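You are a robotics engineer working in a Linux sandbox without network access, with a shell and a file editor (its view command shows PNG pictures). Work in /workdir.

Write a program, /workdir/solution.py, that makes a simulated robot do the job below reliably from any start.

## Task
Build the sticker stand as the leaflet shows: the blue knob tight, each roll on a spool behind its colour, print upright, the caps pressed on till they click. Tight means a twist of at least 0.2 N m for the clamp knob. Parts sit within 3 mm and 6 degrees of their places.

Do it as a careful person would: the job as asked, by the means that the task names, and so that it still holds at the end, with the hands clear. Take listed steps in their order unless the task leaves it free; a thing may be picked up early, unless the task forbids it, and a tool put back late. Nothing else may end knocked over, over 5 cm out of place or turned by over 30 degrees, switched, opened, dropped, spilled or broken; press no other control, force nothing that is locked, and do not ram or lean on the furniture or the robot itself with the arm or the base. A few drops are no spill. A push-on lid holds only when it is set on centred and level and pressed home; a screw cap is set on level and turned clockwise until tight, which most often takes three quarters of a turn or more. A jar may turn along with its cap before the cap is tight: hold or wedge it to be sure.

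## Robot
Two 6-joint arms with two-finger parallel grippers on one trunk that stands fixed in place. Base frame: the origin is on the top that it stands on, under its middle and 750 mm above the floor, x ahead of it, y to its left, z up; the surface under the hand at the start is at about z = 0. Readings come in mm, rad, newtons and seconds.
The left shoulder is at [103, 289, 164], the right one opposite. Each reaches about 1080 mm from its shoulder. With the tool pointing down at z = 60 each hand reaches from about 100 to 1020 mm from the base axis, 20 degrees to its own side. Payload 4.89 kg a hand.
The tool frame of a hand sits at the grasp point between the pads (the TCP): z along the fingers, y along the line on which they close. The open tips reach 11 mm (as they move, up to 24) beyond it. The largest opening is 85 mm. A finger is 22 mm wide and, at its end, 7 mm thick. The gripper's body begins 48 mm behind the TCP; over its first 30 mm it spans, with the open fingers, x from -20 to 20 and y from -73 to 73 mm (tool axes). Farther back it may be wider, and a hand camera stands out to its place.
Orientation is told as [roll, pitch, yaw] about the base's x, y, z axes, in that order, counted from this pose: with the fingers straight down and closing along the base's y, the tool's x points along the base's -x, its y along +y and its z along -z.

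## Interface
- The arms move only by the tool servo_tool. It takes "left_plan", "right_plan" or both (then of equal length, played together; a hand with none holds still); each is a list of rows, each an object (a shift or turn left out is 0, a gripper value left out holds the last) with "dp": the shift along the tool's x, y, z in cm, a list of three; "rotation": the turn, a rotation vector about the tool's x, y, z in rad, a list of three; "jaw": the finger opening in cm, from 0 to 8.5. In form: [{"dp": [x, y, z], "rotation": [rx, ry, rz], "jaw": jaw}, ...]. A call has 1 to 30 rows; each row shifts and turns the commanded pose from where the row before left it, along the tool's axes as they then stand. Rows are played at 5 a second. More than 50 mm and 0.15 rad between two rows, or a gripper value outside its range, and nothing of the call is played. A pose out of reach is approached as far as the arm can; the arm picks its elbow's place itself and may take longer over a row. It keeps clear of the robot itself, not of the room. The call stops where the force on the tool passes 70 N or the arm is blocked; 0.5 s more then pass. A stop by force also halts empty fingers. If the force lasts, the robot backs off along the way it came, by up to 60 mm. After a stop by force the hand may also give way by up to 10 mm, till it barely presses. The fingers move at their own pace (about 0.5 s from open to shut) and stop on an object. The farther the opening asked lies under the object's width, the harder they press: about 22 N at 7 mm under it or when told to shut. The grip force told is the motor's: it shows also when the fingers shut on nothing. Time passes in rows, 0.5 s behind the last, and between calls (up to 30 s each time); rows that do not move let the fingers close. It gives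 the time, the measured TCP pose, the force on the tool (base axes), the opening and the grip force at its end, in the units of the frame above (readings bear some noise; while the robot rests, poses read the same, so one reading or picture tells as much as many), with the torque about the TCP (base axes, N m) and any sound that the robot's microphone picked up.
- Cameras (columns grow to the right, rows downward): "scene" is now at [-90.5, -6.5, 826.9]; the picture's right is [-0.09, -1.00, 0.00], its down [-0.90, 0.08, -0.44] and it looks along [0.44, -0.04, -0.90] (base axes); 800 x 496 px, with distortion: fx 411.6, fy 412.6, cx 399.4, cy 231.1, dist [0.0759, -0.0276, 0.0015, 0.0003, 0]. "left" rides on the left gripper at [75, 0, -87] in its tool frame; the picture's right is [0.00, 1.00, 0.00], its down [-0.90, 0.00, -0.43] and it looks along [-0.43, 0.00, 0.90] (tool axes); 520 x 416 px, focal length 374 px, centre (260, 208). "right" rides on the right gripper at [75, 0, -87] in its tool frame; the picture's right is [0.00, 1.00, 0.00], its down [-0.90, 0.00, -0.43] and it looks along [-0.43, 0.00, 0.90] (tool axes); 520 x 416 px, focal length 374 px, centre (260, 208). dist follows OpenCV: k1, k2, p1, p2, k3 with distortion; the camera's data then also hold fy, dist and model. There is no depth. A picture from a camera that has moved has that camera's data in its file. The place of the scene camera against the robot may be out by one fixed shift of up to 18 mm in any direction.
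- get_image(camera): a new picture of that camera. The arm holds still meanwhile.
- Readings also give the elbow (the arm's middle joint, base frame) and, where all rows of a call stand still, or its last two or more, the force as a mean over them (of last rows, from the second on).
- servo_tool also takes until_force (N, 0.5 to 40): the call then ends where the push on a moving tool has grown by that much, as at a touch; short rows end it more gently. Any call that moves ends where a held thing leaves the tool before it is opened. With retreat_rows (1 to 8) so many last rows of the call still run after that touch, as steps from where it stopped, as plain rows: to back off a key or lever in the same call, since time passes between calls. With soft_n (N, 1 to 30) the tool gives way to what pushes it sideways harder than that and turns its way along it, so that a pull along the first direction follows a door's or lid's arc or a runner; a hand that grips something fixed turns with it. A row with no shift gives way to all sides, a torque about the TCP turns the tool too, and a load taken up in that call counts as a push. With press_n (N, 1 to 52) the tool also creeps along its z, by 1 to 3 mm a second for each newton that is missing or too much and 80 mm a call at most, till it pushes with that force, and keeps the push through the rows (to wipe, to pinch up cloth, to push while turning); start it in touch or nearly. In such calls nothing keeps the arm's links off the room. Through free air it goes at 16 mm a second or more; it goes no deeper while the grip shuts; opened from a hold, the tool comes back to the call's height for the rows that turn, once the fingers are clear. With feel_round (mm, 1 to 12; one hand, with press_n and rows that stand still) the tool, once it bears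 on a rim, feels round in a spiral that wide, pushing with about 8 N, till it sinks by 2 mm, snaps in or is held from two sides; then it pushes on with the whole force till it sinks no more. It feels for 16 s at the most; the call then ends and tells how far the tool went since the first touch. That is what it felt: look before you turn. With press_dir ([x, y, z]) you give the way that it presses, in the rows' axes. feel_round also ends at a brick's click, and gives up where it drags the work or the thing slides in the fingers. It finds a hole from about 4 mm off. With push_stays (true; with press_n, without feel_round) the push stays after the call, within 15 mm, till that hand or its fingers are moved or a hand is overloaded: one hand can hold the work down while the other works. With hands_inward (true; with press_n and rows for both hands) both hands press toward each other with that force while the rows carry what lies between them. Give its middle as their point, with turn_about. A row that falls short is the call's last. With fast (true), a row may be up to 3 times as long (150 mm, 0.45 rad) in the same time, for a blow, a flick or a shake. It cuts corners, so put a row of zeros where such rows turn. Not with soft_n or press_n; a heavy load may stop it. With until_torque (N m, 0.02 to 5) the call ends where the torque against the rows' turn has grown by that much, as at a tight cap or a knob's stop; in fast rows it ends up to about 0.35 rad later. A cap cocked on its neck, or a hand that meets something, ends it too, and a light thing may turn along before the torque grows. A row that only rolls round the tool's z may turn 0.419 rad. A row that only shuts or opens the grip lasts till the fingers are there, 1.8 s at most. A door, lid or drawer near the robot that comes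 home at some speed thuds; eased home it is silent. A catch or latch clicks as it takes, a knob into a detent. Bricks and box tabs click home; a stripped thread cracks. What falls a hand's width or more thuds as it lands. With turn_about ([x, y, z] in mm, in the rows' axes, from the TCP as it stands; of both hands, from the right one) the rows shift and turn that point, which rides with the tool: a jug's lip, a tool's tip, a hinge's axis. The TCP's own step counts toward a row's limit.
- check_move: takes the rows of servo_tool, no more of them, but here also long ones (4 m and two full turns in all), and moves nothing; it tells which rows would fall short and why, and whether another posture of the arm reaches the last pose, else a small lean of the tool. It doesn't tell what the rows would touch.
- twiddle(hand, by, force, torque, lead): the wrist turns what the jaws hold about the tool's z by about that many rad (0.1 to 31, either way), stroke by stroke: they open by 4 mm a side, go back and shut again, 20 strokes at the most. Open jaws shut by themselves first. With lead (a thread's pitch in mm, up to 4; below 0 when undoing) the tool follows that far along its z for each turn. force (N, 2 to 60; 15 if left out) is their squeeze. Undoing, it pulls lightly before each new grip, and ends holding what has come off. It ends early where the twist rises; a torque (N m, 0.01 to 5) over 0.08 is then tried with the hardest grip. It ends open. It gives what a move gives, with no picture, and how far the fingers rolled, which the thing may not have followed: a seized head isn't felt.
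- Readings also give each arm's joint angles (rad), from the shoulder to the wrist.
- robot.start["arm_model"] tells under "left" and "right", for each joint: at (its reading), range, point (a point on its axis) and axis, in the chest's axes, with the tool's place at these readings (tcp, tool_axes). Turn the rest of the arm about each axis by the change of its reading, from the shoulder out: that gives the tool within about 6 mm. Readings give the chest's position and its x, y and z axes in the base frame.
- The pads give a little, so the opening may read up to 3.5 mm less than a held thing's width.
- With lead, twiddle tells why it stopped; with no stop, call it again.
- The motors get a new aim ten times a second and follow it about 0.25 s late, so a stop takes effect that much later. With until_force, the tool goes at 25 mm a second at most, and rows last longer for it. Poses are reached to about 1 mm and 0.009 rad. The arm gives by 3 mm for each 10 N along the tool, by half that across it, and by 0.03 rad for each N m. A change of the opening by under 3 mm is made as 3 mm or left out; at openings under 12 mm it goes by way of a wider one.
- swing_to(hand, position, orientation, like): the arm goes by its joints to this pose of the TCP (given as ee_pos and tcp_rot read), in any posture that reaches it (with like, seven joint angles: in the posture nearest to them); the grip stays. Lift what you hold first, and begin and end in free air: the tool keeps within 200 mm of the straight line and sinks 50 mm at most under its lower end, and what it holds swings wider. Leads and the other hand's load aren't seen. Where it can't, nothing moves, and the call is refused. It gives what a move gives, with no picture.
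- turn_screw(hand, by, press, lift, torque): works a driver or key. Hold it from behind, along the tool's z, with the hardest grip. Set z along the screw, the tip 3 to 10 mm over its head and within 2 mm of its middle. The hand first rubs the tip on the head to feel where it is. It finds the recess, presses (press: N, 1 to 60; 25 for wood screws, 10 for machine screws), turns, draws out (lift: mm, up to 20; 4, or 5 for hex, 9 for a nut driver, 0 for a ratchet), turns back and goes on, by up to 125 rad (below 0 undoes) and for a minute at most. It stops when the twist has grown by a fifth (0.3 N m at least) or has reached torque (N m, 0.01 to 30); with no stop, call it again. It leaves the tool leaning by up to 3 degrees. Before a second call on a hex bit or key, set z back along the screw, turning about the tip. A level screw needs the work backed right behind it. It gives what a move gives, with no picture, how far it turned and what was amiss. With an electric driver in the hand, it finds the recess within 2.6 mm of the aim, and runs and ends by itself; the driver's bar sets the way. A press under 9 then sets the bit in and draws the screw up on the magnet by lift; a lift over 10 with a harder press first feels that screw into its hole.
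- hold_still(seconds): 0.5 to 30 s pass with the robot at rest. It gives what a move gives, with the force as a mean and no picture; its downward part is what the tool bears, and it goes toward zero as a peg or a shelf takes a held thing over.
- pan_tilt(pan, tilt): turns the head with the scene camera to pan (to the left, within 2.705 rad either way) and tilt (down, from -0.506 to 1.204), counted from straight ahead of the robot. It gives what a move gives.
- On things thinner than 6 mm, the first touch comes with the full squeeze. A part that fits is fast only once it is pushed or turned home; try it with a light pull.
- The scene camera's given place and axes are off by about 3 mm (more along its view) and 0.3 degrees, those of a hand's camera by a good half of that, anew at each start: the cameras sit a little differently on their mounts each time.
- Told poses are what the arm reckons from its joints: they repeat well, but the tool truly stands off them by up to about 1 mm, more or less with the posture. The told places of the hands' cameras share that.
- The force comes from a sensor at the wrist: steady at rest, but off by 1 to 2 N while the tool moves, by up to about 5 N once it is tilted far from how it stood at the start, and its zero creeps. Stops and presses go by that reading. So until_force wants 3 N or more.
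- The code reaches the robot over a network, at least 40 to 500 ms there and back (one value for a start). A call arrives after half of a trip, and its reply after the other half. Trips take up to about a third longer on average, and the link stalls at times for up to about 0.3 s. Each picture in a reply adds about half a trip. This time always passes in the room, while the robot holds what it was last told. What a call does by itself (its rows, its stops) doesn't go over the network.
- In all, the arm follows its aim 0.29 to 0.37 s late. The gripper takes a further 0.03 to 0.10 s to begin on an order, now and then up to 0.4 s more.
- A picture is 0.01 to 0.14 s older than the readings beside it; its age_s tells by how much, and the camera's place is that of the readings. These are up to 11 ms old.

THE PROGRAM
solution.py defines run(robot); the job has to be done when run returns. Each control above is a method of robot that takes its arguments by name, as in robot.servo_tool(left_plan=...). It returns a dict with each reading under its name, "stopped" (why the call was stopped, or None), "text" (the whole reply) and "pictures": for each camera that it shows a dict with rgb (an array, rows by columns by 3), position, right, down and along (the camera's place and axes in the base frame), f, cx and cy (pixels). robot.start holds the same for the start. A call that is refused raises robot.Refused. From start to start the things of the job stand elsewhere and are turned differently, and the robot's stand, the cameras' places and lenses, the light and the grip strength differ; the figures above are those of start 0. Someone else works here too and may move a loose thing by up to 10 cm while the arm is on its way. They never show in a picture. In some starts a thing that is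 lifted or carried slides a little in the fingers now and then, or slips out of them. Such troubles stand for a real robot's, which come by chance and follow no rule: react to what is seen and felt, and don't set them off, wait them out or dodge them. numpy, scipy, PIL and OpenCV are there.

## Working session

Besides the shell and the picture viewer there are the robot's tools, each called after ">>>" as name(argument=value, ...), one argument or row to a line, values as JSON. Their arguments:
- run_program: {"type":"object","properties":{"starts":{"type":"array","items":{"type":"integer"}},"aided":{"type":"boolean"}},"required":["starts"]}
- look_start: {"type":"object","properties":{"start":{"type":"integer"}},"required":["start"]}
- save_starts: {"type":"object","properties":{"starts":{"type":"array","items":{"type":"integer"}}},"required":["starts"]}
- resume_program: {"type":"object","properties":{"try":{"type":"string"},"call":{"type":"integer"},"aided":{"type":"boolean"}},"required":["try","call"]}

Start 0 reads:
clock: 0.0
left_ee_pos: [539.0, 434.3, 277.4]
left_tcp_rot: [-0.002, 0.0, -0.002]
left_ft_force: [0.0, 0.0, 0.0]
left_moment: [0.0, 0.0, 0.0]
left_width: 85.1
left_finger_force: 0.0
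left_joint angles: [-0.314, -0.061, 0.0, 1.808, 1.747, 1.569, -0.314]
left_elbow: [38.1, 404.8, 587.9]
right_ee_pos: [557.6, -63.1, 314.9]
right_tcp_rot: [0.0, 0.0, 0.0]
right_ft_force: [0.0, 0.0, 0.0]
right_moment: [0.0, 0.0, 0.0]
right_width: 85.1
right_finger_force: 0.1
right_joint angles: [0.401, 0.251, 0.0, 1.367, 1.62, 1.571, 0.401]
right_elbow: [154.9, -372.0, 576.0]
chest position: [-0.0, -0.1, 163.8]
chest axes: [[1.0, 0.0, 0.0], [0.0, 1.0, 0.0], [0.0, 0.0, 1.0]]
head pan, tilt: [-0.094, 1.117]
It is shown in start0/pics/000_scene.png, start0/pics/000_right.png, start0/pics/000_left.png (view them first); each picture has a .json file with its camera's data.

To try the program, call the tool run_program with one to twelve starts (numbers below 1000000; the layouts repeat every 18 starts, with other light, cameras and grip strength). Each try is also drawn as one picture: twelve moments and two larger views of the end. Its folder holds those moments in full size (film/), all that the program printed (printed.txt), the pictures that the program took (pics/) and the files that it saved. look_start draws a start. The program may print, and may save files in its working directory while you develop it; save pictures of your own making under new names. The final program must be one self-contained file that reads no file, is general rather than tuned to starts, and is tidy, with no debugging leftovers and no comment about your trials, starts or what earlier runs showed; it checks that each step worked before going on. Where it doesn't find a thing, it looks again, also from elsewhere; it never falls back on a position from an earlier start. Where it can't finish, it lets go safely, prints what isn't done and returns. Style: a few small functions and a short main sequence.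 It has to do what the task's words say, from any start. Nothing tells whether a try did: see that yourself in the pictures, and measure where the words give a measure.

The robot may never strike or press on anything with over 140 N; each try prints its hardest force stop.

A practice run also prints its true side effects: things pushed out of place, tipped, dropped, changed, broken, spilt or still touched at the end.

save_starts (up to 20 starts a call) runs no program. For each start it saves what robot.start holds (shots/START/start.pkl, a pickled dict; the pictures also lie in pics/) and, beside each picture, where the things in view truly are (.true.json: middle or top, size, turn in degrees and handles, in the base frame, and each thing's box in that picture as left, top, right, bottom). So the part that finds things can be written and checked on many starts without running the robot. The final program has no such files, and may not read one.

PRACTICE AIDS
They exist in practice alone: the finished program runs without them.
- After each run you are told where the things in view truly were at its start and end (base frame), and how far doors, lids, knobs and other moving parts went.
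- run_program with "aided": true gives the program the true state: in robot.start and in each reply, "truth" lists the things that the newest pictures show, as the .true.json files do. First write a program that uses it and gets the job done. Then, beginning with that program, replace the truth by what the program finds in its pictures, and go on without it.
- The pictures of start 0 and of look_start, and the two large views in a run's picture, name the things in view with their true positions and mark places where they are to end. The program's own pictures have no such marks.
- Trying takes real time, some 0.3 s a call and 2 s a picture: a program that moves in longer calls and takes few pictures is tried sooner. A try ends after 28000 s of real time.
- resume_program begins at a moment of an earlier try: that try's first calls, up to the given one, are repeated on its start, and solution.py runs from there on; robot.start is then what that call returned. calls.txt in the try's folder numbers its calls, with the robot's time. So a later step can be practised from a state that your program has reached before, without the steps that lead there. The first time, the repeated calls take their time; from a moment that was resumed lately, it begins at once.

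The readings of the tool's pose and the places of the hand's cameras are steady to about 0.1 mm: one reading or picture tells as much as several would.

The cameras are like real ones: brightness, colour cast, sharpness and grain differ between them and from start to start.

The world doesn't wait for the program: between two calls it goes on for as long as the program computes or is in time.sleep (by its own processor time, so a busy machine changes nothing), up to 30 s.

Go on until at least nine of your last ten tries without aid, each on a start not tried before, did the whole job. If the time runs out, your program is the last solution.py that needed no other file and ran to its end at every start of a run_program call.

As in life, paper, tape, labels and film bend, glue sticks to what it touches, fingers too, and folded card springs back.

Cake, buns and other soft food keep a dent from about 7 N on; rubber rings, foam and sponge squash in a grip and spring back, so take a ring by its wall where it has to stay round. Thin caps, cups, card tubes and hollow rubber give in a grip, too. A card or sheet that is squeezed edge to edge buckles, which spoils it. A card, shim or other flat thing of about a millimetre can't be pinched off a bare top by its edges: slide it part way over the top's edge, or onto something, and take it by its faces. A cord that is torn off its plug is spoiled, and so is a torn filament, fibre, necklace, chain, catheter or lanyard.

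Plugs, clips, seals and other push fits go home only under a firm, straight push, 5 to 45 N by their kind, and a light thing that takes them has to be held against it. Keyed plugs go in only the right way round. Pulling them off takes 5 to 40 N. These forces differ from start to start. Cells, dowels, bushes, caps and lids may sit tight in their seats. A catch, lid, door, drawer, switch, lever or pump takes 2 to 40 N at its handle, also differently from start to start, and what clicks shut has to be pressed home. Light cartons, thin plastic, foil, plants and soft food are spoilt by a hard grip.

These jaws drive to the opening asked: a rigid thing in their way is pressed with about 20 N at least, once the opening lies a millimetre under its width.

```bash
cd /workdir; ls -laR . | head -50; cat start0/pics/*.json
```

```text
.:
total 16
drwxr-xr-x  4 agent agent 4096 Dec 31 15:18 .
drwxr-xr-x 22 root  root  4096 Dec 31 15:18 ..
drwxr-xr-x  2 agent agent 4096 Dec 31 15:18 pics
drwxr-xr-x  3 agent agent 4096 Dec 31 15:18 start0

./pics:
total 8
drwxr-xr-x 2 agent agent 4096 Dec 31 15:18 .
drwxr-xr-x 4 agent agent 4096 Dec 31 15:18 ..

./start0:
total 12
drwxr-xr-x 3 agent agent 4096 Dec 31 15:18 .
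drwxr-xr-x 4 agent agent 4096 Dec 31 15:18 ..
drwxr-xr-x 2 agent agent 4096 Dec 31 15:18 pics

./start0/pics:
total 916
drwxr-xr-x 2 agent agent   4096 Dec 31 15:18 .
drwxr-xr-x 3 agent agent   4096 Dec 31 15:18 ..
-rw-r--r-- 1 agent agent    193 Jan  1  1970 000_left.json
-rw-r--r-- 1 agent agent 219252 Jan  1  1970 000_left.png
-rw-r--r-- 1 agent agent    191 Jan  1  1970 000_right.json
-rw-r--r-- 1 agent agent 236562 Jan  1  1970 000_right.png
-rw-r--r-- 1 agent agent    270 Jan  1  1970 000_scene.json
-rw-r--r-- 1 agent agent 454855 Jan  1  1970 000_scene.png
{"position": [462.9, 434.1, 363.7], "right": [-0.0005, 1.0, -0.0013], "down": [0.9025, 0.0012, 0.4307], "along": [0.4307, -0.001, -0.9025], "f": 373.5, "cx": 260.0, "cy": 208.0, "age_s": 0.045}{"position": [483.1, -63.2, 402.8], "right": [-0.0016, 1.0, -0.0006], "down": [0.9023, 0.0018, 0.431], "along": [0.431, 0.0001, -0.9023], "f": 373.5, "cx": 260.0, "cy": 208.0, "age_s": 0.036}{"position": [-90.5, -6.5, 826.9], "right": [-0.0937, -0.9956, 0.0], "down": [-0.8951, 0.0842, -0.4379], "along": [0.436, -0.041, -0.899], "f": 411.6, "cx": 399.4, "cy": 231.1, "fy": 412.6, "dist": [0.0759, -0.0276, 0.0015, 0.0003, 0], "model": "radial", "age_s": 0.027}
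```

View /workdir/start0/pics/000_scene.png

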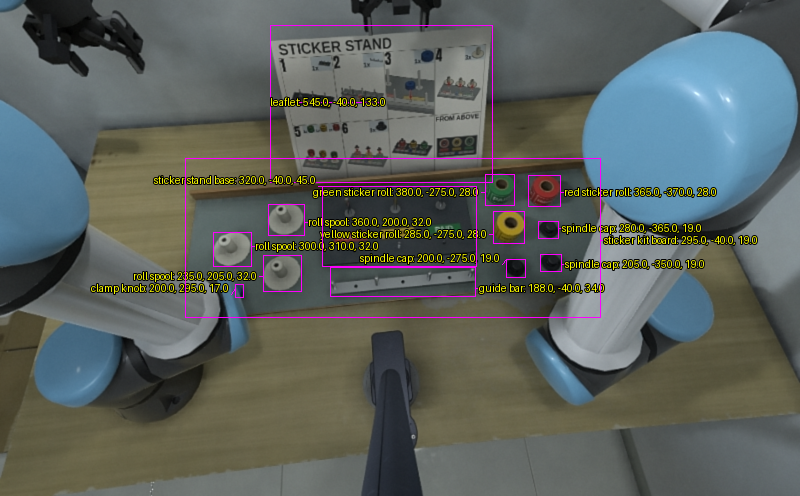

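View /workdir/start0/pics/000_right.png

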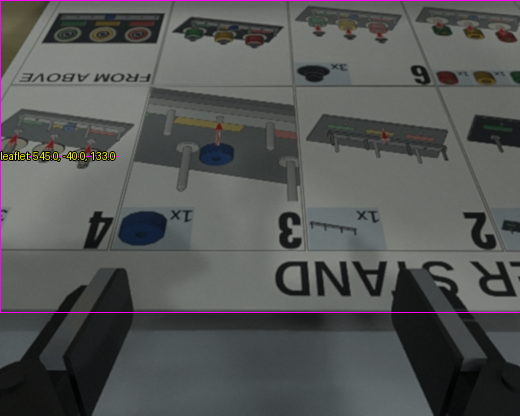

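View /workdir/start0/pics/000_left.png

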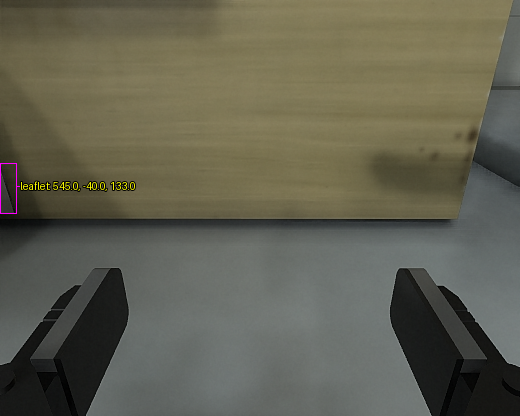

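>>> save_starts(
  starts=[0,1,2,3,4,5,6,7,8,9,10,11,12,13,14,15,16,17],
)

```text
shots/0: start.pkl, pics/000_scene.true.json, pics/000_right.true.json, pics/000_left.true.json
shots/1: start.pkl, pics/000_scene.true.json, pics/000_right.true.json, pics/000_left.true.json
shots/2: start.pkl, pics/000_scene.true.json, pics/000_right.true.json, pics/000_left.true.json
shots/3: start.pkl, pics/000_scene.true.json, pics/000_right.true.json, pics/000_left.true.json
shots/4: start.pkl, pics/000_scene.true.json, pics/000_right.true.json, pics/000_left.true.json
shots/5: start.pkl, pics/000_scene.true.json, pics/000_right.true.json, pics/000_left.true.json
shots/6: start.pkl, pics/000_scene.true.json, pics/000_right.true.json, pics/000_left.true.json
shots/7: start.pkl, pics/000_scene.true.json, pics/000_right.true.json, pics/000_left.true.json
shots/8: start.pkl, pics/000_scene.true.json, pics/000_right.true.json, pics/000_left.true.json
shots/9: start.pkl, pics/000_scene.true.json, pics/000_right.true.json, pics/000_left.true.json
shots/10: start.pkl, pics/000_scene.true.json, pics/000_right.true.json, pics/000_left.true.json
shots/11: start.pkl, pics/000_scene.true.json, pics/000_right.true.json, pics/000_left.true.json
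shots/12: start.pkl, pics/000_scene.true.json, pics/000_right.true.json, pics/000_left.true.json
shots/13: start.pkl, pics/000_scene.true.json, pics/000_right.true.json, pics/000_left.true.json
shots/14: start.pkl, pics/000_scene.true.json, pics/000_right.true.json, pics/000_left.true.json
shots/15: start.pkl, pics/000_scene.true.json, pics/000_right.true.json, pics/000_left.true.json
shots/16: start.pkl, pics/000_scene.true.json, pics/000_right.true.json, pics/000_left.true.json
shots/17: start.pkl, pics/000_scene.true.json, pics/000_right.true.json, pics/000_left.true.json
```

```bash
cd /workdir; ls -R shots | head -40; cat shots/0/pics/*scene*.true.json; nproc; free -g; python3 -c "import cv2, scipy, numpy; print(cv2.__version__, scipy.__version__, numpy.__version__)"; pip list 2>/dev/null
```

```text
shots:
0
1
10
11
12
13
14
15
16
17
2
3
4
5
6
7
8
9

shots/0:
pics
start.pkl

shots/0/pics:
000_left.json
000_left.png
000_left.true.json
000_right.json
000_right.png
000_right.true.json
000_scene.json
000_scene.png
000_scene.true.json

shots/1:
pics
start.pkl

shots/1/pics:
{"time_s": 0.0, "things": [{"name": "roll spool", "centre": [360.0, 200.0, 32.0], "size": [76.0, 72.0, 47.0], "yaw": -90.0, "tilt": 0, "foot_top_z": [8.0, 55.0], "box": [268, 204, 304, 235]}, {"name": "red sticker roll", "centre": [365.0, -370.0, 28.0], "size": [56.0, 55.0, 40.0], "yaw": -90.0, "tilt": 0, "foot_top_z": [8.0, 48.0], "box": [528, 175, 560, 206]}, {"name": "roll spool", "centre": [235.0, 205.0, 32.0], "size": [76.0, 72.0, 47.0], "yaw": -90.0, "tilt": 0, "foot_top_z": [8.0, 55.0], "box": [263, 255, 301, 291]}, {"name": "yellow sticker roll", "centre": [285.0, -275.0, 28.0], "size": [56.0, 55.0, 40.0], "yaw": -90.0, "tilt": 0, "foot_top_z": [8.0, 48.0], "box": [493, 211, 524, 243]}, {"name":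 "roll spool", "centre": [300.0, 310.0, 32.0], "size": [76.0, 72.0, 47.0], "yaw": -90.0, "tilt": 0, "foot_top_z": [8.0, 55.0], "box": [213, 232, 251, 266]}, {"name": "green sticker roll", "centre": [380.0, -275.0, 28.0], "size": [56.0, 55.0, 40.0], "yaw": -90.0, "tilt": 0, "foot_top_z": [8.0, 48.0], "box": [485, 174, 514, 205]}, {"name": "guide bar", "centre": [188.0, -40.0, 34.0], "size": [290.0, 22.0, 52.0], "yaw": -90.0, "tilt": 0, "foot_top_z": [8.0, 60.0], "box": [330, 267, 475, 296]}, {"name": "spindle cap", "centre": [200.0, -275.0, 19.0], "size": [40.0, 38.0, 21.0], "yaw": -90.0, "tilt": 0, "foot_top_z": [8.0, 29.0], "box": [506, 259, 525, 277]}, {"name": "spindle cap", "centre": [205.0, -350.0, 19.0], "size": [40.0, 38.0, 21.0], "yaw": -90.0, "tilt": 0, "foot_top_z": [8.0, 29.0], "box": [540, 254, 561, 271]}, {"name": "spindle cap", "centre": [280.0, -365.0, 19.0], "size": [40.0, 38.0, 21.0], "yaw": -90.0, "tilt": 0, "foot_top_z": [8.0, 29.0], "box": [538, 221, 558, 238]}, {"name": "clamp knob", "centre": [200.0, 295.0, 17.0], "size": [32.0, 32.0, 18.0], "yaw": -90.0, "tilt": 0, "foot_top_z": [8.0, 26.0], "box": [235, 284, 243, 297]}, {"name": "leaflet", "centre": [545.0, -40.0, 133.0], "size": [420.0, 193.0, 265.0], "yaw": -90.0, "tilt": 0, "foot_top_z": [0.0, 265.0], "box": [270, 25, 492, 182]}, {"name": "sticker stand base", "centre": [320.0, -40.0, 45.0], "size": [320.0, 160.0, 75.0], "yaw": -90.0, "tilt": 0, "foot_top_z": [8.0, 83.0], "box": [322, 186, 476, 266]}, {"name": "sticker kit board", "centre": [295.0, -40.0, 19.0], "size": [880.0, 280.0, 38.0], "yaw": -90.0, "tilt": 0, "foot_top_z": [0.0, 38.0], "box": [185, 158, 600, 317]}]}2
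               total        used        free      shared  buff/cache   available
Mem:               3           0           3           0           0           3
Swap:              0           0           0
4.12.0 1.16.1 2.3.5
```

```bash
cd /workdir; cat > show_truth.py <<'E'
import json,pickle,sys
for s in range(18):
    t=json.load(open(f'shots/{s}/pics/000_scene.true.json'))
    d=pickle.load(open(f'shots/{s}/start.pkl','rb'))
    print('---',s, d['left_ee_pos'],d['right_ee_pos'], d['pictures']['scene']['position'])
    for th in sorted(t['things'],key=lambda a:a['name']):
        print('  ',th['name'],th['centre'],th['size'],th['yaw'],{k:v for k,v in th.items() if k not in('name','centre','size','yaw','box','tilt','foot_top_z')})
E
python3 show_truth.py | head -150; python3 -c "
import pickle
d=pickle.load(open('shots/0/start.pkl','rb'))
for k,v in d.items():
    if k!='pictures': print(k,repr(v))
print({k:{a:(b if a!='rgb' else b.shape) for a,b in v.items()} for k,v in d['pictures'].items()})
"
```

```text
--- 0 [539.0, 434.3, 277.4] [557.6, -63.1, 314.9] [-90.5  -6.5 826.9]
   clamp knob [200.0, 295.0, 17.0] [32.0, 32.0, 18.0] -90.0 {}
   green sticker roll [380.0, -275.0, 28.0] [56.0, 55.0, 40.0] -90.0 {}
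   guide bar [188.0, -40.0, 34.0] [290.0, 22.0, 52.0] -90.0 {}
   leaflet [545.0, -40.0, 133.0] [420.0, 193.0, 265.0] -90.0 {}
   red sticker roll [365.0, -370.0, 28.0] [56.0, 55.0, 40.0] -90.0 {}
   roll spool [360.0, 200.0, 32.0] [76.0, 72.0, 47.0] -90.0 {}
   roll spool [235.0, 205.0, 32.0] [76.0, 72.0, 47.0] -90.0 {}
   roll spool [300.0, 310.0, 32.0] [76.0, 72.0, 47.0] -90.0 {}
   spindle cap [200.0, -275.0, 19.0] [40.0, 38.0, 21.0] -90.0 {}
   spindle cap [205.0, -350.0, 19.0] [40.0, 38.0, 21.0] -90.0 {}
   spindle cap [280.0, -365.0, 19.0] [40.0, 38.0, 21.0] -90.0 {}
   sticker kit board [295.0, -40.0, 19.0] [880.0, 280.0, 38.0] -90.0 {}
   sticker stand base [320.0, -40.0, 45.0] [320.0, 160.0, 75.0] -90.0 {}
   yellow sticker roll [285.0, -275.0, 28.0] [56.0, 55.0, 40.0] -90.0 {}
--- 1 [556.3, 471.9, 299.5] [474.7, 0.7, 334.5] [-92.2   5.2 825.5]
   clamp knob [200.0, 295.0, 17.0] [32.0, 32.0, 18.0] -90.0 {}
   green sticker roll [380.0, -275.0, 28.0] [56.0, 55.0, 40.0] -90.0 {}
   guide bar [188.0, -40.0, 34.0] [290.0, 22.0, 52.0] -90.0 {}
   leaflet [545.0, -40.0, 133.0] [420.0, 193.0, 265.0] -90.0 {}
   red sticker roll [365.0, -370.0, 28.0] [56.0, 55.0, 40.0] -90.0 {}
   roll spool [360.0, 200.0, 32.0] [76.0, 72.0, 47.0] -90.0 {}
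   roll spool [235.0, 205.0, 32.0] [76.0, 72.0, 47.0] -90.0 {}
   roll spool [300.0, 310.0, 32.0] [76.0, 72.0, 47.0] -90.0 {}
   spindle cap [200.0, -275.0, 19.0] [40.0, 38.0, 21.0] -90.0 {}
   spindle cap [205.0, -350.0, 19.0] [40.0, 38.0, 21.0] -90.0 {}
   spindle cap [280.0, -365.0, 19.0] [40.0, 38.0, 21.0] -90.0 {}
   sticker kit board [295.0, -40.0, 19.0] [880.0, 280.0, 38.0] -90.0 {}
   sticker stand base [320.0, -40.0, 45.0] [320.0, 160.0, 75.0] -90.0 {}
   yellow sticker roll [285.0, -275.0, 28.0] [56.0, 55.0, 40.0] -90.0 {}
--- 2 [508.9, 500.9, 322.1] [555.3, -79.6, 314.5] [-82.6   2.2 833.7]
   clamp knob [200.0, 295.0, 17.0] [32.0, 32.0, 18.0] -90.0 {}
   green sticker roll [397.0, -275.0, 28.0] [56.0, 55.0, 40.0] 134.0 {}
   guide bar [188.0, -40.0, 34.0] [290.0, 22.0, 52.0] -90.0 {}
   leaflet [545.0, -40.0, 133.0] [420.0, 193.0, 265.0] -90.0 {}
   red sticker roll [365.0, -370.0, 28.0] [56.0, 55.0, 40.0] -90.0 {}
   roll spool [360.0, 200.0, 32.0] [76.0, 72.0, 47.0] -90.0 {}
   roll spool [235.0, 205.0, 32.0] [76.0, 72.0, 47.0] -90.0 {}
   roll spool [300.0, 310.0, 32.0] [76.0, 72.0, 47.0] -90.0 {}
   spindle cap [200.0, -275.0, 19.0] [40.0, 38.0, 21.0] -90.0 {}
   spindle cap [205.0, -350.0, 19.0] [40.0, 38.0, 21.0] -90.0 {}
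   spindle cap [280.0, -365.0, 19.0] [40.0, 38.0, 21.0] -90.0 {}
   sticker kit board [295.0, -40.0, 19.0] [880.0, 280.0, 38.0] -90.0 {}
   sticker stand base [320.0, -40.0, 45.0] [320.0, 160.0, 75.0] -90.0 {}
   yellow sticker roll [303.0, -259.0, 28.0] [56.0, 55.0, 40.0] -2.0 {}
--- 3 [463.4, 373.8, 282.8] [474.7, -10.5, 274.7] [-91.8   3.3 825.7]
   green sticker roll [394.0, -277.0, 28.0] [56.0, 55.0, 40.0] 110.0 {}
   guide bar [188.0, -40.0, 34.0] [290.0, 22.0, 52.0] -90.0 {}
   leaflet [545.0, -40.0, 133.0] [420.0, 193.0, 265.0] -90.0 {}
   red sticker roll [365.0, -370.0, 28.0] [56.0, 55.0, 40.0] -90.0 {}
   roll spool [360.0, 200.0, 32.0] [76.0, 72.0, 47.0] -90.0 {}
   roll spool [235.0, 205.0, 32.0] [76.0, 72.0, 47.0] -90.0 {}
   roll spool [300.0, 310.0, 32.0] [76.0, 72.0, 47.0] -90.0 {}
   spindle cap [200.0, -275.0, 19.0] [40.0, 38.0, 21.0] -90.0 {}
   spindle cap [205.0, -350.0, 19.0] [40.0, 38.0, 21.0] -90.0 {}
   spindle cap [295.0, -347.0, 19.0] [40.0, 38.0, 21.0] -108.0 {}
   sticker kit board [295.0, -40.0, 19.0] [880.0, 280.0, 38.0] -90.0 {}
   sticker stand base [320.0, -40.0, 45.0] [320.0, 160.0, 75.0] -90.0 {}
   yellow sticker roll [298.0, -270.0, 28.0] [56.0, 55.0, 40.0] 154.0 {}
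--- 4 [472.9, 302.6, 265.4] [407.0, -644.5, 383.5] [-95.2  -4.1 823.1]
   clamp knob [200.0, 245.0, 17.0] [32.0, 32.0, 18.0] -90.0 {}
   green sticker roll [380.0, -325.0, 28.0] [56.0, 55.0, 40.0] -90.0 {}
   guide bar [110.0, -62.0, 26.0] [290.0, 22.0, 52.0] -92.0 {}
   leaflet [545.0, -90.0, 133.0] [420.0, 193.0, 265.0] -90.0 {}
   red sticker roll [351.0, -408.0, 28.0] [56.0, 55.0, 40.0] 2.0 {}
   roll spool [360.0, 150.0, 32.0] [76.0, 72.0, 47.0] -90.0 {}
   roll spool [235.0, 155.0, 32.0] [76.0, 72.0, 47.0] -90.0 {}
   roll spool [300.0, 260.0, 32.0] [76.0, 72.0, 47.0] -90.0 {}
   spindle cap [200.0, -325.0, 19.0] [40.0, 38.0, 21.0] -90.0 {}
   yellow sticker roll [285.0, -325.0, 28.0] [56.0, 55.0, 40.0] -90.0 {}
--- 5 [405.5, 442.3, 339.5] [474.8, -4.4, 331.6] [-90.7  -2.  826.5]
   clamp knob [215.0, 304.0, 17.0] [32.0, 32.0, 18.0] -96.0 {}
   green sticker roll [380.0, -275.0, 28.0] [56.0, 55.0, 40.0] -90.0 {}
   guide bar [133.0, 26.0, 32.0] [290.0, 22.0, 52.0] 105.0 {}
   leaflet [549.0, -21.0, 133.0] [420.0, 193.0, 265.0] -91.0 {}
   red sticker roll [365.0, -370.0, 28.0] [56.0, 55.0, 40.0] -90.0 {}
   roll spool [360.0, 200.0, 32.0] [76.0, 72.0, 47.0] -90.0 {}
   roll spool [235.0, 205.0, 32.0] [76.0, 72.0, 47.0] -90.0 {}
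   roll spool [300.0, 310.0, 32.0] [76.0, 72.0, 47.0] -90.0 {}
   spindle cap [200.0, -275.0, 19.0] [40.0, 38.0, 21.0] -90.0 {}
   spindle cap [205.0, -350.0, 19.0] [40.0, 38.0, 21.0] -90.0 {}
   spindle cap [280.0, -365.0, 19.0] [40.0, 38.0, 21.0] -90.0 {}
   sticker kit board [295.0, -40.0, 19.0] [880.0, 280.0, 38.0] -90.0 {}
   sticker stand base [320.0, -40.0, 45.0] [320.0, 160.0, 75.0] -90.0 {}
   yellow sticker roll [285.0, -275.0, 28.0] [56.0, 55.0, 40.0] -90.0 {}
--- 6 [513.0, 447.7, 302.0] [554.2, -86.0, 292.9] [-82.3  -2.4 834. ]
   clamp knob [209.0, 285.0, 17.0] [32.0, 32.0, 18.0] -56.0 {}
   green sticker roll [398.0, -264.0, 28.0] [56.0, 55.0, 40.0] 21.0 {}
   guide bar [188.0, -40.0, 34.0] [290.0, 22.0, 52.0] -90.0 {}
   leaflet [545.0, -40.0, 133.0] [420.0, 193.0, 265.0] -90.0 {}
   red sticker roll [365.0, -370.0, 28.0] [56.0, 55.0, 40.0] -90.0 {}
   roll spool [360.0, 200.0, 32.0] [76.0, 72.0, 47.0] -90.0 {}
   roll spool [235.0, 205.0, 32.0] [76.0, 72.0, 47.0] -90.0 {}
   roll spool [300.0, 310.0, 32.0] [76.0, 72.0, 47.0] -90.0 {}
   spindle cap [200.0, -275.0, 19.0] [40.0, 38.0, 21.0] -90.0 {}
   spindle cap [205.0, -350.0, 19.0] [40.0, 38.0, 21.0] -90.0 {}
   spindle cap [280.0, -365.0, 19.0] [40.0, 38.0, 21.0] -90.0 {}
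   sticker kit board [295.0, -40.0, 19.0] [880.0, 280.0, 38.0] -90.0 {}
   sticker stand base [320.0, -40.0, 45.0] [320.0, 160.0, 75.0] -90.0 {}
   yellow sticker roll [285.0, -275.0, 28.0] [56.0, 55.0, 40.0] -90.0 {}
--- 7 [432.3, 357.6, 306.9] [497.4, -495.3, 433.0] [-87.9  -3.1 828.8]
   clamp knob [200.0, 295.0, 17.0] [32.0, 32.0, 18.0] -90.0 {}
   green sticker roll [380.0, -275.0, 28.0] [56.0, 55.0, 40.0] -90.0 {}
   guide bar [188.0, -40.0, 34.0] [290.0, 22.0, 52.0] -90.0 {}
   red sticker roll [380.0, -380.0, 28.0] [56.0, 55.0, 40.0] -31.0 {}
   roll spool [360.0, 200.0, 32.0] [76.0, 72.0, 47.0] -90.0 {}
   roll spool [235.0, 205.0, 32.0] [76.0, 72.0, 47.0] -90.0 {}
   roll spool [300.0, 310.0, 32.0] [76.0, 72.0, 47.0] -90.0 {}
   spindle cap [200.0, -275.0, 19.0] [40.0, 38.0, 21.0] -90.0 {}
   spindle cap [276.0, -384.0, 19.0] [40.0, 38.0, 21.0] 8.0 {}
   yellow sticker roll [285.0, -275.0, 28.0] [56.0, 55.0, 40.0] -90.0 {}
--- 8 [516.1, 527.9, 251.1] [557.3, -68.5, 322.3] [-91.9   2.8 825.6]
   clamp knob [200.0, 295.0, 17.0] [32.0, 32.0, 18.0] -90.0 {}
   green sticker roll [380.0, -275.0, 28.0] [56.0, 55.0, 40.0] -90.0 {}
   guide bar [188.0, -40.0, 34.0] [290.0, 22.0, 52.0] -90.0 {}
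   leaflet [545.0, -40.0, 133.0] [420.0, 193.0, 265.0] -90.0 {}
   red sticker roll [365.0, -370.0, 28.0] [56.0, 55.0, 40.0] -90.0 {}
   roll spool [360.0, 200.0, 32.0] [76.0, 72.0, 47.0] -90.0 {}
   roll spool [235.0, 205.0, 32.0] [76.0, 72.0, 47.0] -90.0 {}
   roll spool [300.0, 310.0, 32.0] [76.0, 72.0, 47.0] -90.0 {}
   spindle cap [200.0, -275.0, 19.0] [40.0, 38.0, 21.0] -90.0 {}
   spindle cap [205.0, -350.0, 19.0] [40.0, 38.0, 21.0] -90.0 {}
   spindle cap [280.0, -365.0, 19.0] [40.0, 38.0, 21.0] -90.0 {}
   sticker kit board [295.0, -40.0, 19.0] [880.0, 280.0, 38.0] -90.0 {}
   sticker stand base [320.0, -40.0, 45.0] [320.0, 160.0, 75.0] -90.0 {}
   yellow sticker roll [285.0, -275.0, 28.0] [56.0, 55.0, 40.0] -90.0 {}
--- 9 [555.0, 565.5, 318.5] [550.8, -103.6, 277.7] [-92.5 -11.  825.8]
   clamp knob [200.0, 295.0, 17.0] [32.0, 32.0, 18.0] -90.0 {}
   green sticker roll [380.0, -275.0, 28.0] [56.0, 55.0, 40.0] -90.0 {}
   guide bar [188.0, -40.0, 34.0] [290.0, 22.0, 52.0] -90.0 {}
   leaflet [545.0, -40.0, 133.0] [420.0, 193.0, 265.0] -90.0 {}
   red sticker roll [365.0, -370.0, 28.0] [56.0, 55.0, 40.0] -90.0 {}
   roll spool [360.0, 200.0, 32.0] [76.0, 72.0, 47.0] -90.0 {}
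   roll spool [235.0, 205.0, 32.0] [76.0, 72.0, 47.0] -90.0 {}
   roll spool [300.0, 310.0, 32.0] [76.0, 72.0, 47.0] -90.0 {}
   spindle cap [200.0, -275.0, 19.0] [40.0, 38.0, 21.0] -90.0 {}
   spindle cap [205.0, -350.0, 19.0] [40.0, 38.0, 21.0] -90.0 {}
   spindle cap [280.0, -365.0, 19.0] [40.0, 38.0, 21.0] -90.0 {}
   sticker kit board [295.0, -40.0, 19.0] [880.0, 280.0, 38.0] -90.0 {}
   sticker stand base [320.0, -40.0, 45.0] [320.0, 160.0, 75.0] -90.0 {}
   yellow sticker roll [285.0, -275.0, 28.0] [56.0, 55.0, 40.0] -90.0 {}
--- 10 [506.5, 421.6, 314.9] [556.8, -68.6, 332.7] [-90.7   2.9 826.6]
   clamp knob [207.0, 275.0, 17.0] [32.0, 32.0, 18.0] 17.0 {}
   green sticker roll [380.0, -275.0, 28.0] [56.0, 55.0, 40.0] -90.0 {}
   guide bar [188.0, -40.0, 34.0] [290.0, 22.0, 52.0] -90.0 {}
   leaflet [545.0, -40.0, 133.0] [420.0, 193.0, 265.0] -90.0 {}
   red sticker roll [365.0, -370.0, 28.0] [56.0, 55.0, 40.0] -90.0 {}
   roll spool [360.0, 200.0, 32.0] [76.0, 72.0, 47.0] -90.0 {}
   roll spool [235.0, 205.0, 32.0] [76.0, 72.0, 47.0] -90.0 {}
   roll spool [300.0, 310.0, 32.0] [76.0, 72.0, 47.0] -90.0 {}
stopped None
text 'clock: 0.0\nleft_ee_pos: [539.0, 434.3, 277.4]\nleft_tcp_rot: [-0.002, 0.0, -0.002]\nleft_ft_force: [0.0, 0.0, 0.0]\nleft_moment: [0.0, 0.0, 0.0]\nleft_width: 85.1\nleft_finger_force: 0.0\nleft_joint angles: [-0.314, -0.061, 0.0, 1.808, 1.747, 1.569, -0.314]\nleft_elbow: [38.1, 404.8, 587.9]\nright_ee_pos: [557.6, -63.1, 314.9]\nright_tcp_rot: [0.0, 0.0, 0.0]\nright_ft_force: [0.0, 0.0, 0.0]\nright_moment: [0.0, 0.0, 0.0]\nright_width: 85.1\nright_finger_force: 0.1\nright_joint angles: [0.401, 0.251, 0.0, 1.367, 1.62, 1.571, 0.401]\nright_elbow: [154.9, -372.0, 576.0]\nchest position: [-0.0, -0.1, 163.8]\nchest axes: [[1.0, 0.0, 0.0], [0.0, 1.0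, 0.0], [0.0, 0.0, 1.0]]\nhead pan, tilt: [-0.094, 1.117]'
clock 0.0
left_ee_pos [539.0, 434.3, 277.4]
left_tcp_rot [-0.002, 0.0, -0.002]
left_ft_force [0.0, 0.0, 0.0]
left_moment [0.0, 0.0, 0.0]
left_width 85.1
left_finger_force 0.0
left_joint angles [-0.314, -0.061, 0.0, 1.808, 1.747, 1.569, -0.314]
left_elbow [38.1, 404.8, 587.9]
right_ee_pos [557.6, -63.1, 314.9]
right_tcp_rot [0.0, 0.0, 0.0]
right_ft_force [0.0, 0.0, 0.0]
right_moment [0.0, 0.0, 0.0]
right_width 85.1
right_finger_force 0.1
right_joint angles [0.401, 0.251, 0.0, 1.367, 1.62, 1.571, 0.401]
right_elbow [154.9, -372.0, 576.0]
chest position [-0.0, -0.1, 163.8]
chest axes [[1.0, 0.0, 0.0], [0.0, 1.0, 0.0], [0.0, 0.0, 1.0]]
head pan, tilt [-0.094, 1.117]
arm_model {'left': {'at': [-0.31364, -0.06091, 0.0, 1.80764, 1.74655, 1.56992, -0.31486], 'range': [[-2.96706, 2.96706], [-1.65806, 1.95477], [0.0, 0.0], [0.03491, 2.86234], [-1.15192, 4.76475], [-2.96706, 2.96706], [-3.05433, 3.05433]], 'point': [[60.0, 420.0, 0.0], [102.6, 288.7, 0.0], [102.6, 288.7, 0.0], [37.6, 405.4, 424.2], [404.7, 524.4, 355.6], [443.9, 403.6, 355.6], [539.0, 434.4, 255.6]], 'axis': [[0.0, 0.0, -1.0], [-0.3085, 0.9512, 0.0], [0.0, 0.0, 0.0], [-0.3085, 0.9512, 0.0], [0.3085, -0.9512, 0.0], [0.9512, 0.3085, -0.0001], [-0.0002, 0.0009, 1.0]], 'slides': [False, False, False, False, False, False, False], 'tcp': [539.0, 434.3, 113.6], 'tool_axes': [[-1.0, 0.0012, -0.0002], [0.0012, 1.0, -0.0009], [0.0002, -0.0009, -1.0]]}, 'right': {'at': [0.40195, 0.25203, 0.0, 1.36694, 1.61932, 1.57115, 0.40177], 'range': [[-2.96706, 2.96706], [-1.65806, 1.95477], [0.0, 0.0], [0.03491, 2.86234], [-1.15192, 4.76475], [-2.96706, 2.96706], [-3.05433, 3.05433]], 'point': [[60.0, -420.0, 0.0], [6.0, -293.0, 0.0], [6.0, -293.0, 0.0], [154.8, -372.1, 411.6],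 [515.1, -218.9, 392.7], [465.5, -102.1, 392.7], [557.5, -63.0, 292.7]], 'axis': [[0.0, 0.0, 1.0], [-0.3912, 0.9203, 0.0], [0.0, 0.0, 0.0], [-0.3912, 0.9203, 0.0], [0.3912, -0.9203, 0.0], [-0.9203, -0.3912, -0.0003], [0.0004, -0.0001, -1.0]], 'slides': [False, False, False, False, False, False, False], 'tcp': [557.6, -63.0, 150.7], 'tool_axes': [[-1.0, -0.0001, -0.0004], [-0.0001, 1.0, -0.0001], [0.0004, -0.0001, -1.0]]}}
{'scene': {'position': array([-90.5,  -6.5, 826.9]), 'right': array([-0.0937, -0.9956,  0.    ]), 'down': array([-0.8951,  0.0842, -0.4379]), 'along': array([ 0.436, -0.041, -0.899]), 'f': 411.6, 'cx': 399.4, 'cy': 231.1, 'fy': 412.6, 'dist': array([ 0.0759, -0.0276,  0.0015,  0.0003,  0.    ]), 'model': 'radial', 'age_s': 0.027, 'rgb': (496, 800, 3)}, 'right': {'position': array([483.1, -63.2, 402.8]), 'right': array([-1.6e-03,  1.0e+00, -6.0e-04]), 'down': array([0.9023, 0.0018, 0.431 ]), 'along': array([ 4.310e-01,  1.000e-04, -9.023e-01]), 'f': 373.5, 'cx': 260.0, 'cy': 208.0, 'age_s': 0.036, 'rgb': (416, 520, 3)}, 'left': {'position': array([462.9, 434.1, 363.7]), 'right': array([-5.0e-04,  1.0e+00, -1.3e-03]), 'down': array([0.9025, 0.0012, 0.4307]), 'along': array([ 0.4307, -0.001 , -0.9025]), 'f': 373.5, 'cx': 260.0, 'cy': 208.0, 'age_s': 0.045, 'rgb': (416, 520, 3)}}Exception ignored on flushing sys.stdout:
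BrokenPipeError: [Errno 32] Broken pipe
```

```bash
cd /workdir; python3 -c "
import cv2,numpy as np
ims=[cv2.imread(f'shots/{s}/pics/000_scene.png') for s in range(18)]
print([i.shape for i in ims])
for k in range(3):
    m=np.vstack([np.hstack(ims[k*6+2*r:k*6+2*r+2]) for r in range(3)])
    cv2.imwrite(f'pics/m{k}.png',m)
"
```

```text
[(496, 800, 3), (496, 800, 3), (496, 800, 3), (496, 800, 3), (496, 800, 3), (496, 800, 3), (496, 800, 3), (496, 800, 3), (496, 800, 3), (496, 800, 3), (496, 800, 3), (496, 800, 3), (496, 800, 3), (496, 800, 3), (496, 800, 3), (496, 800, 3), (496, 800, 3), (496, 800, 3)]
```

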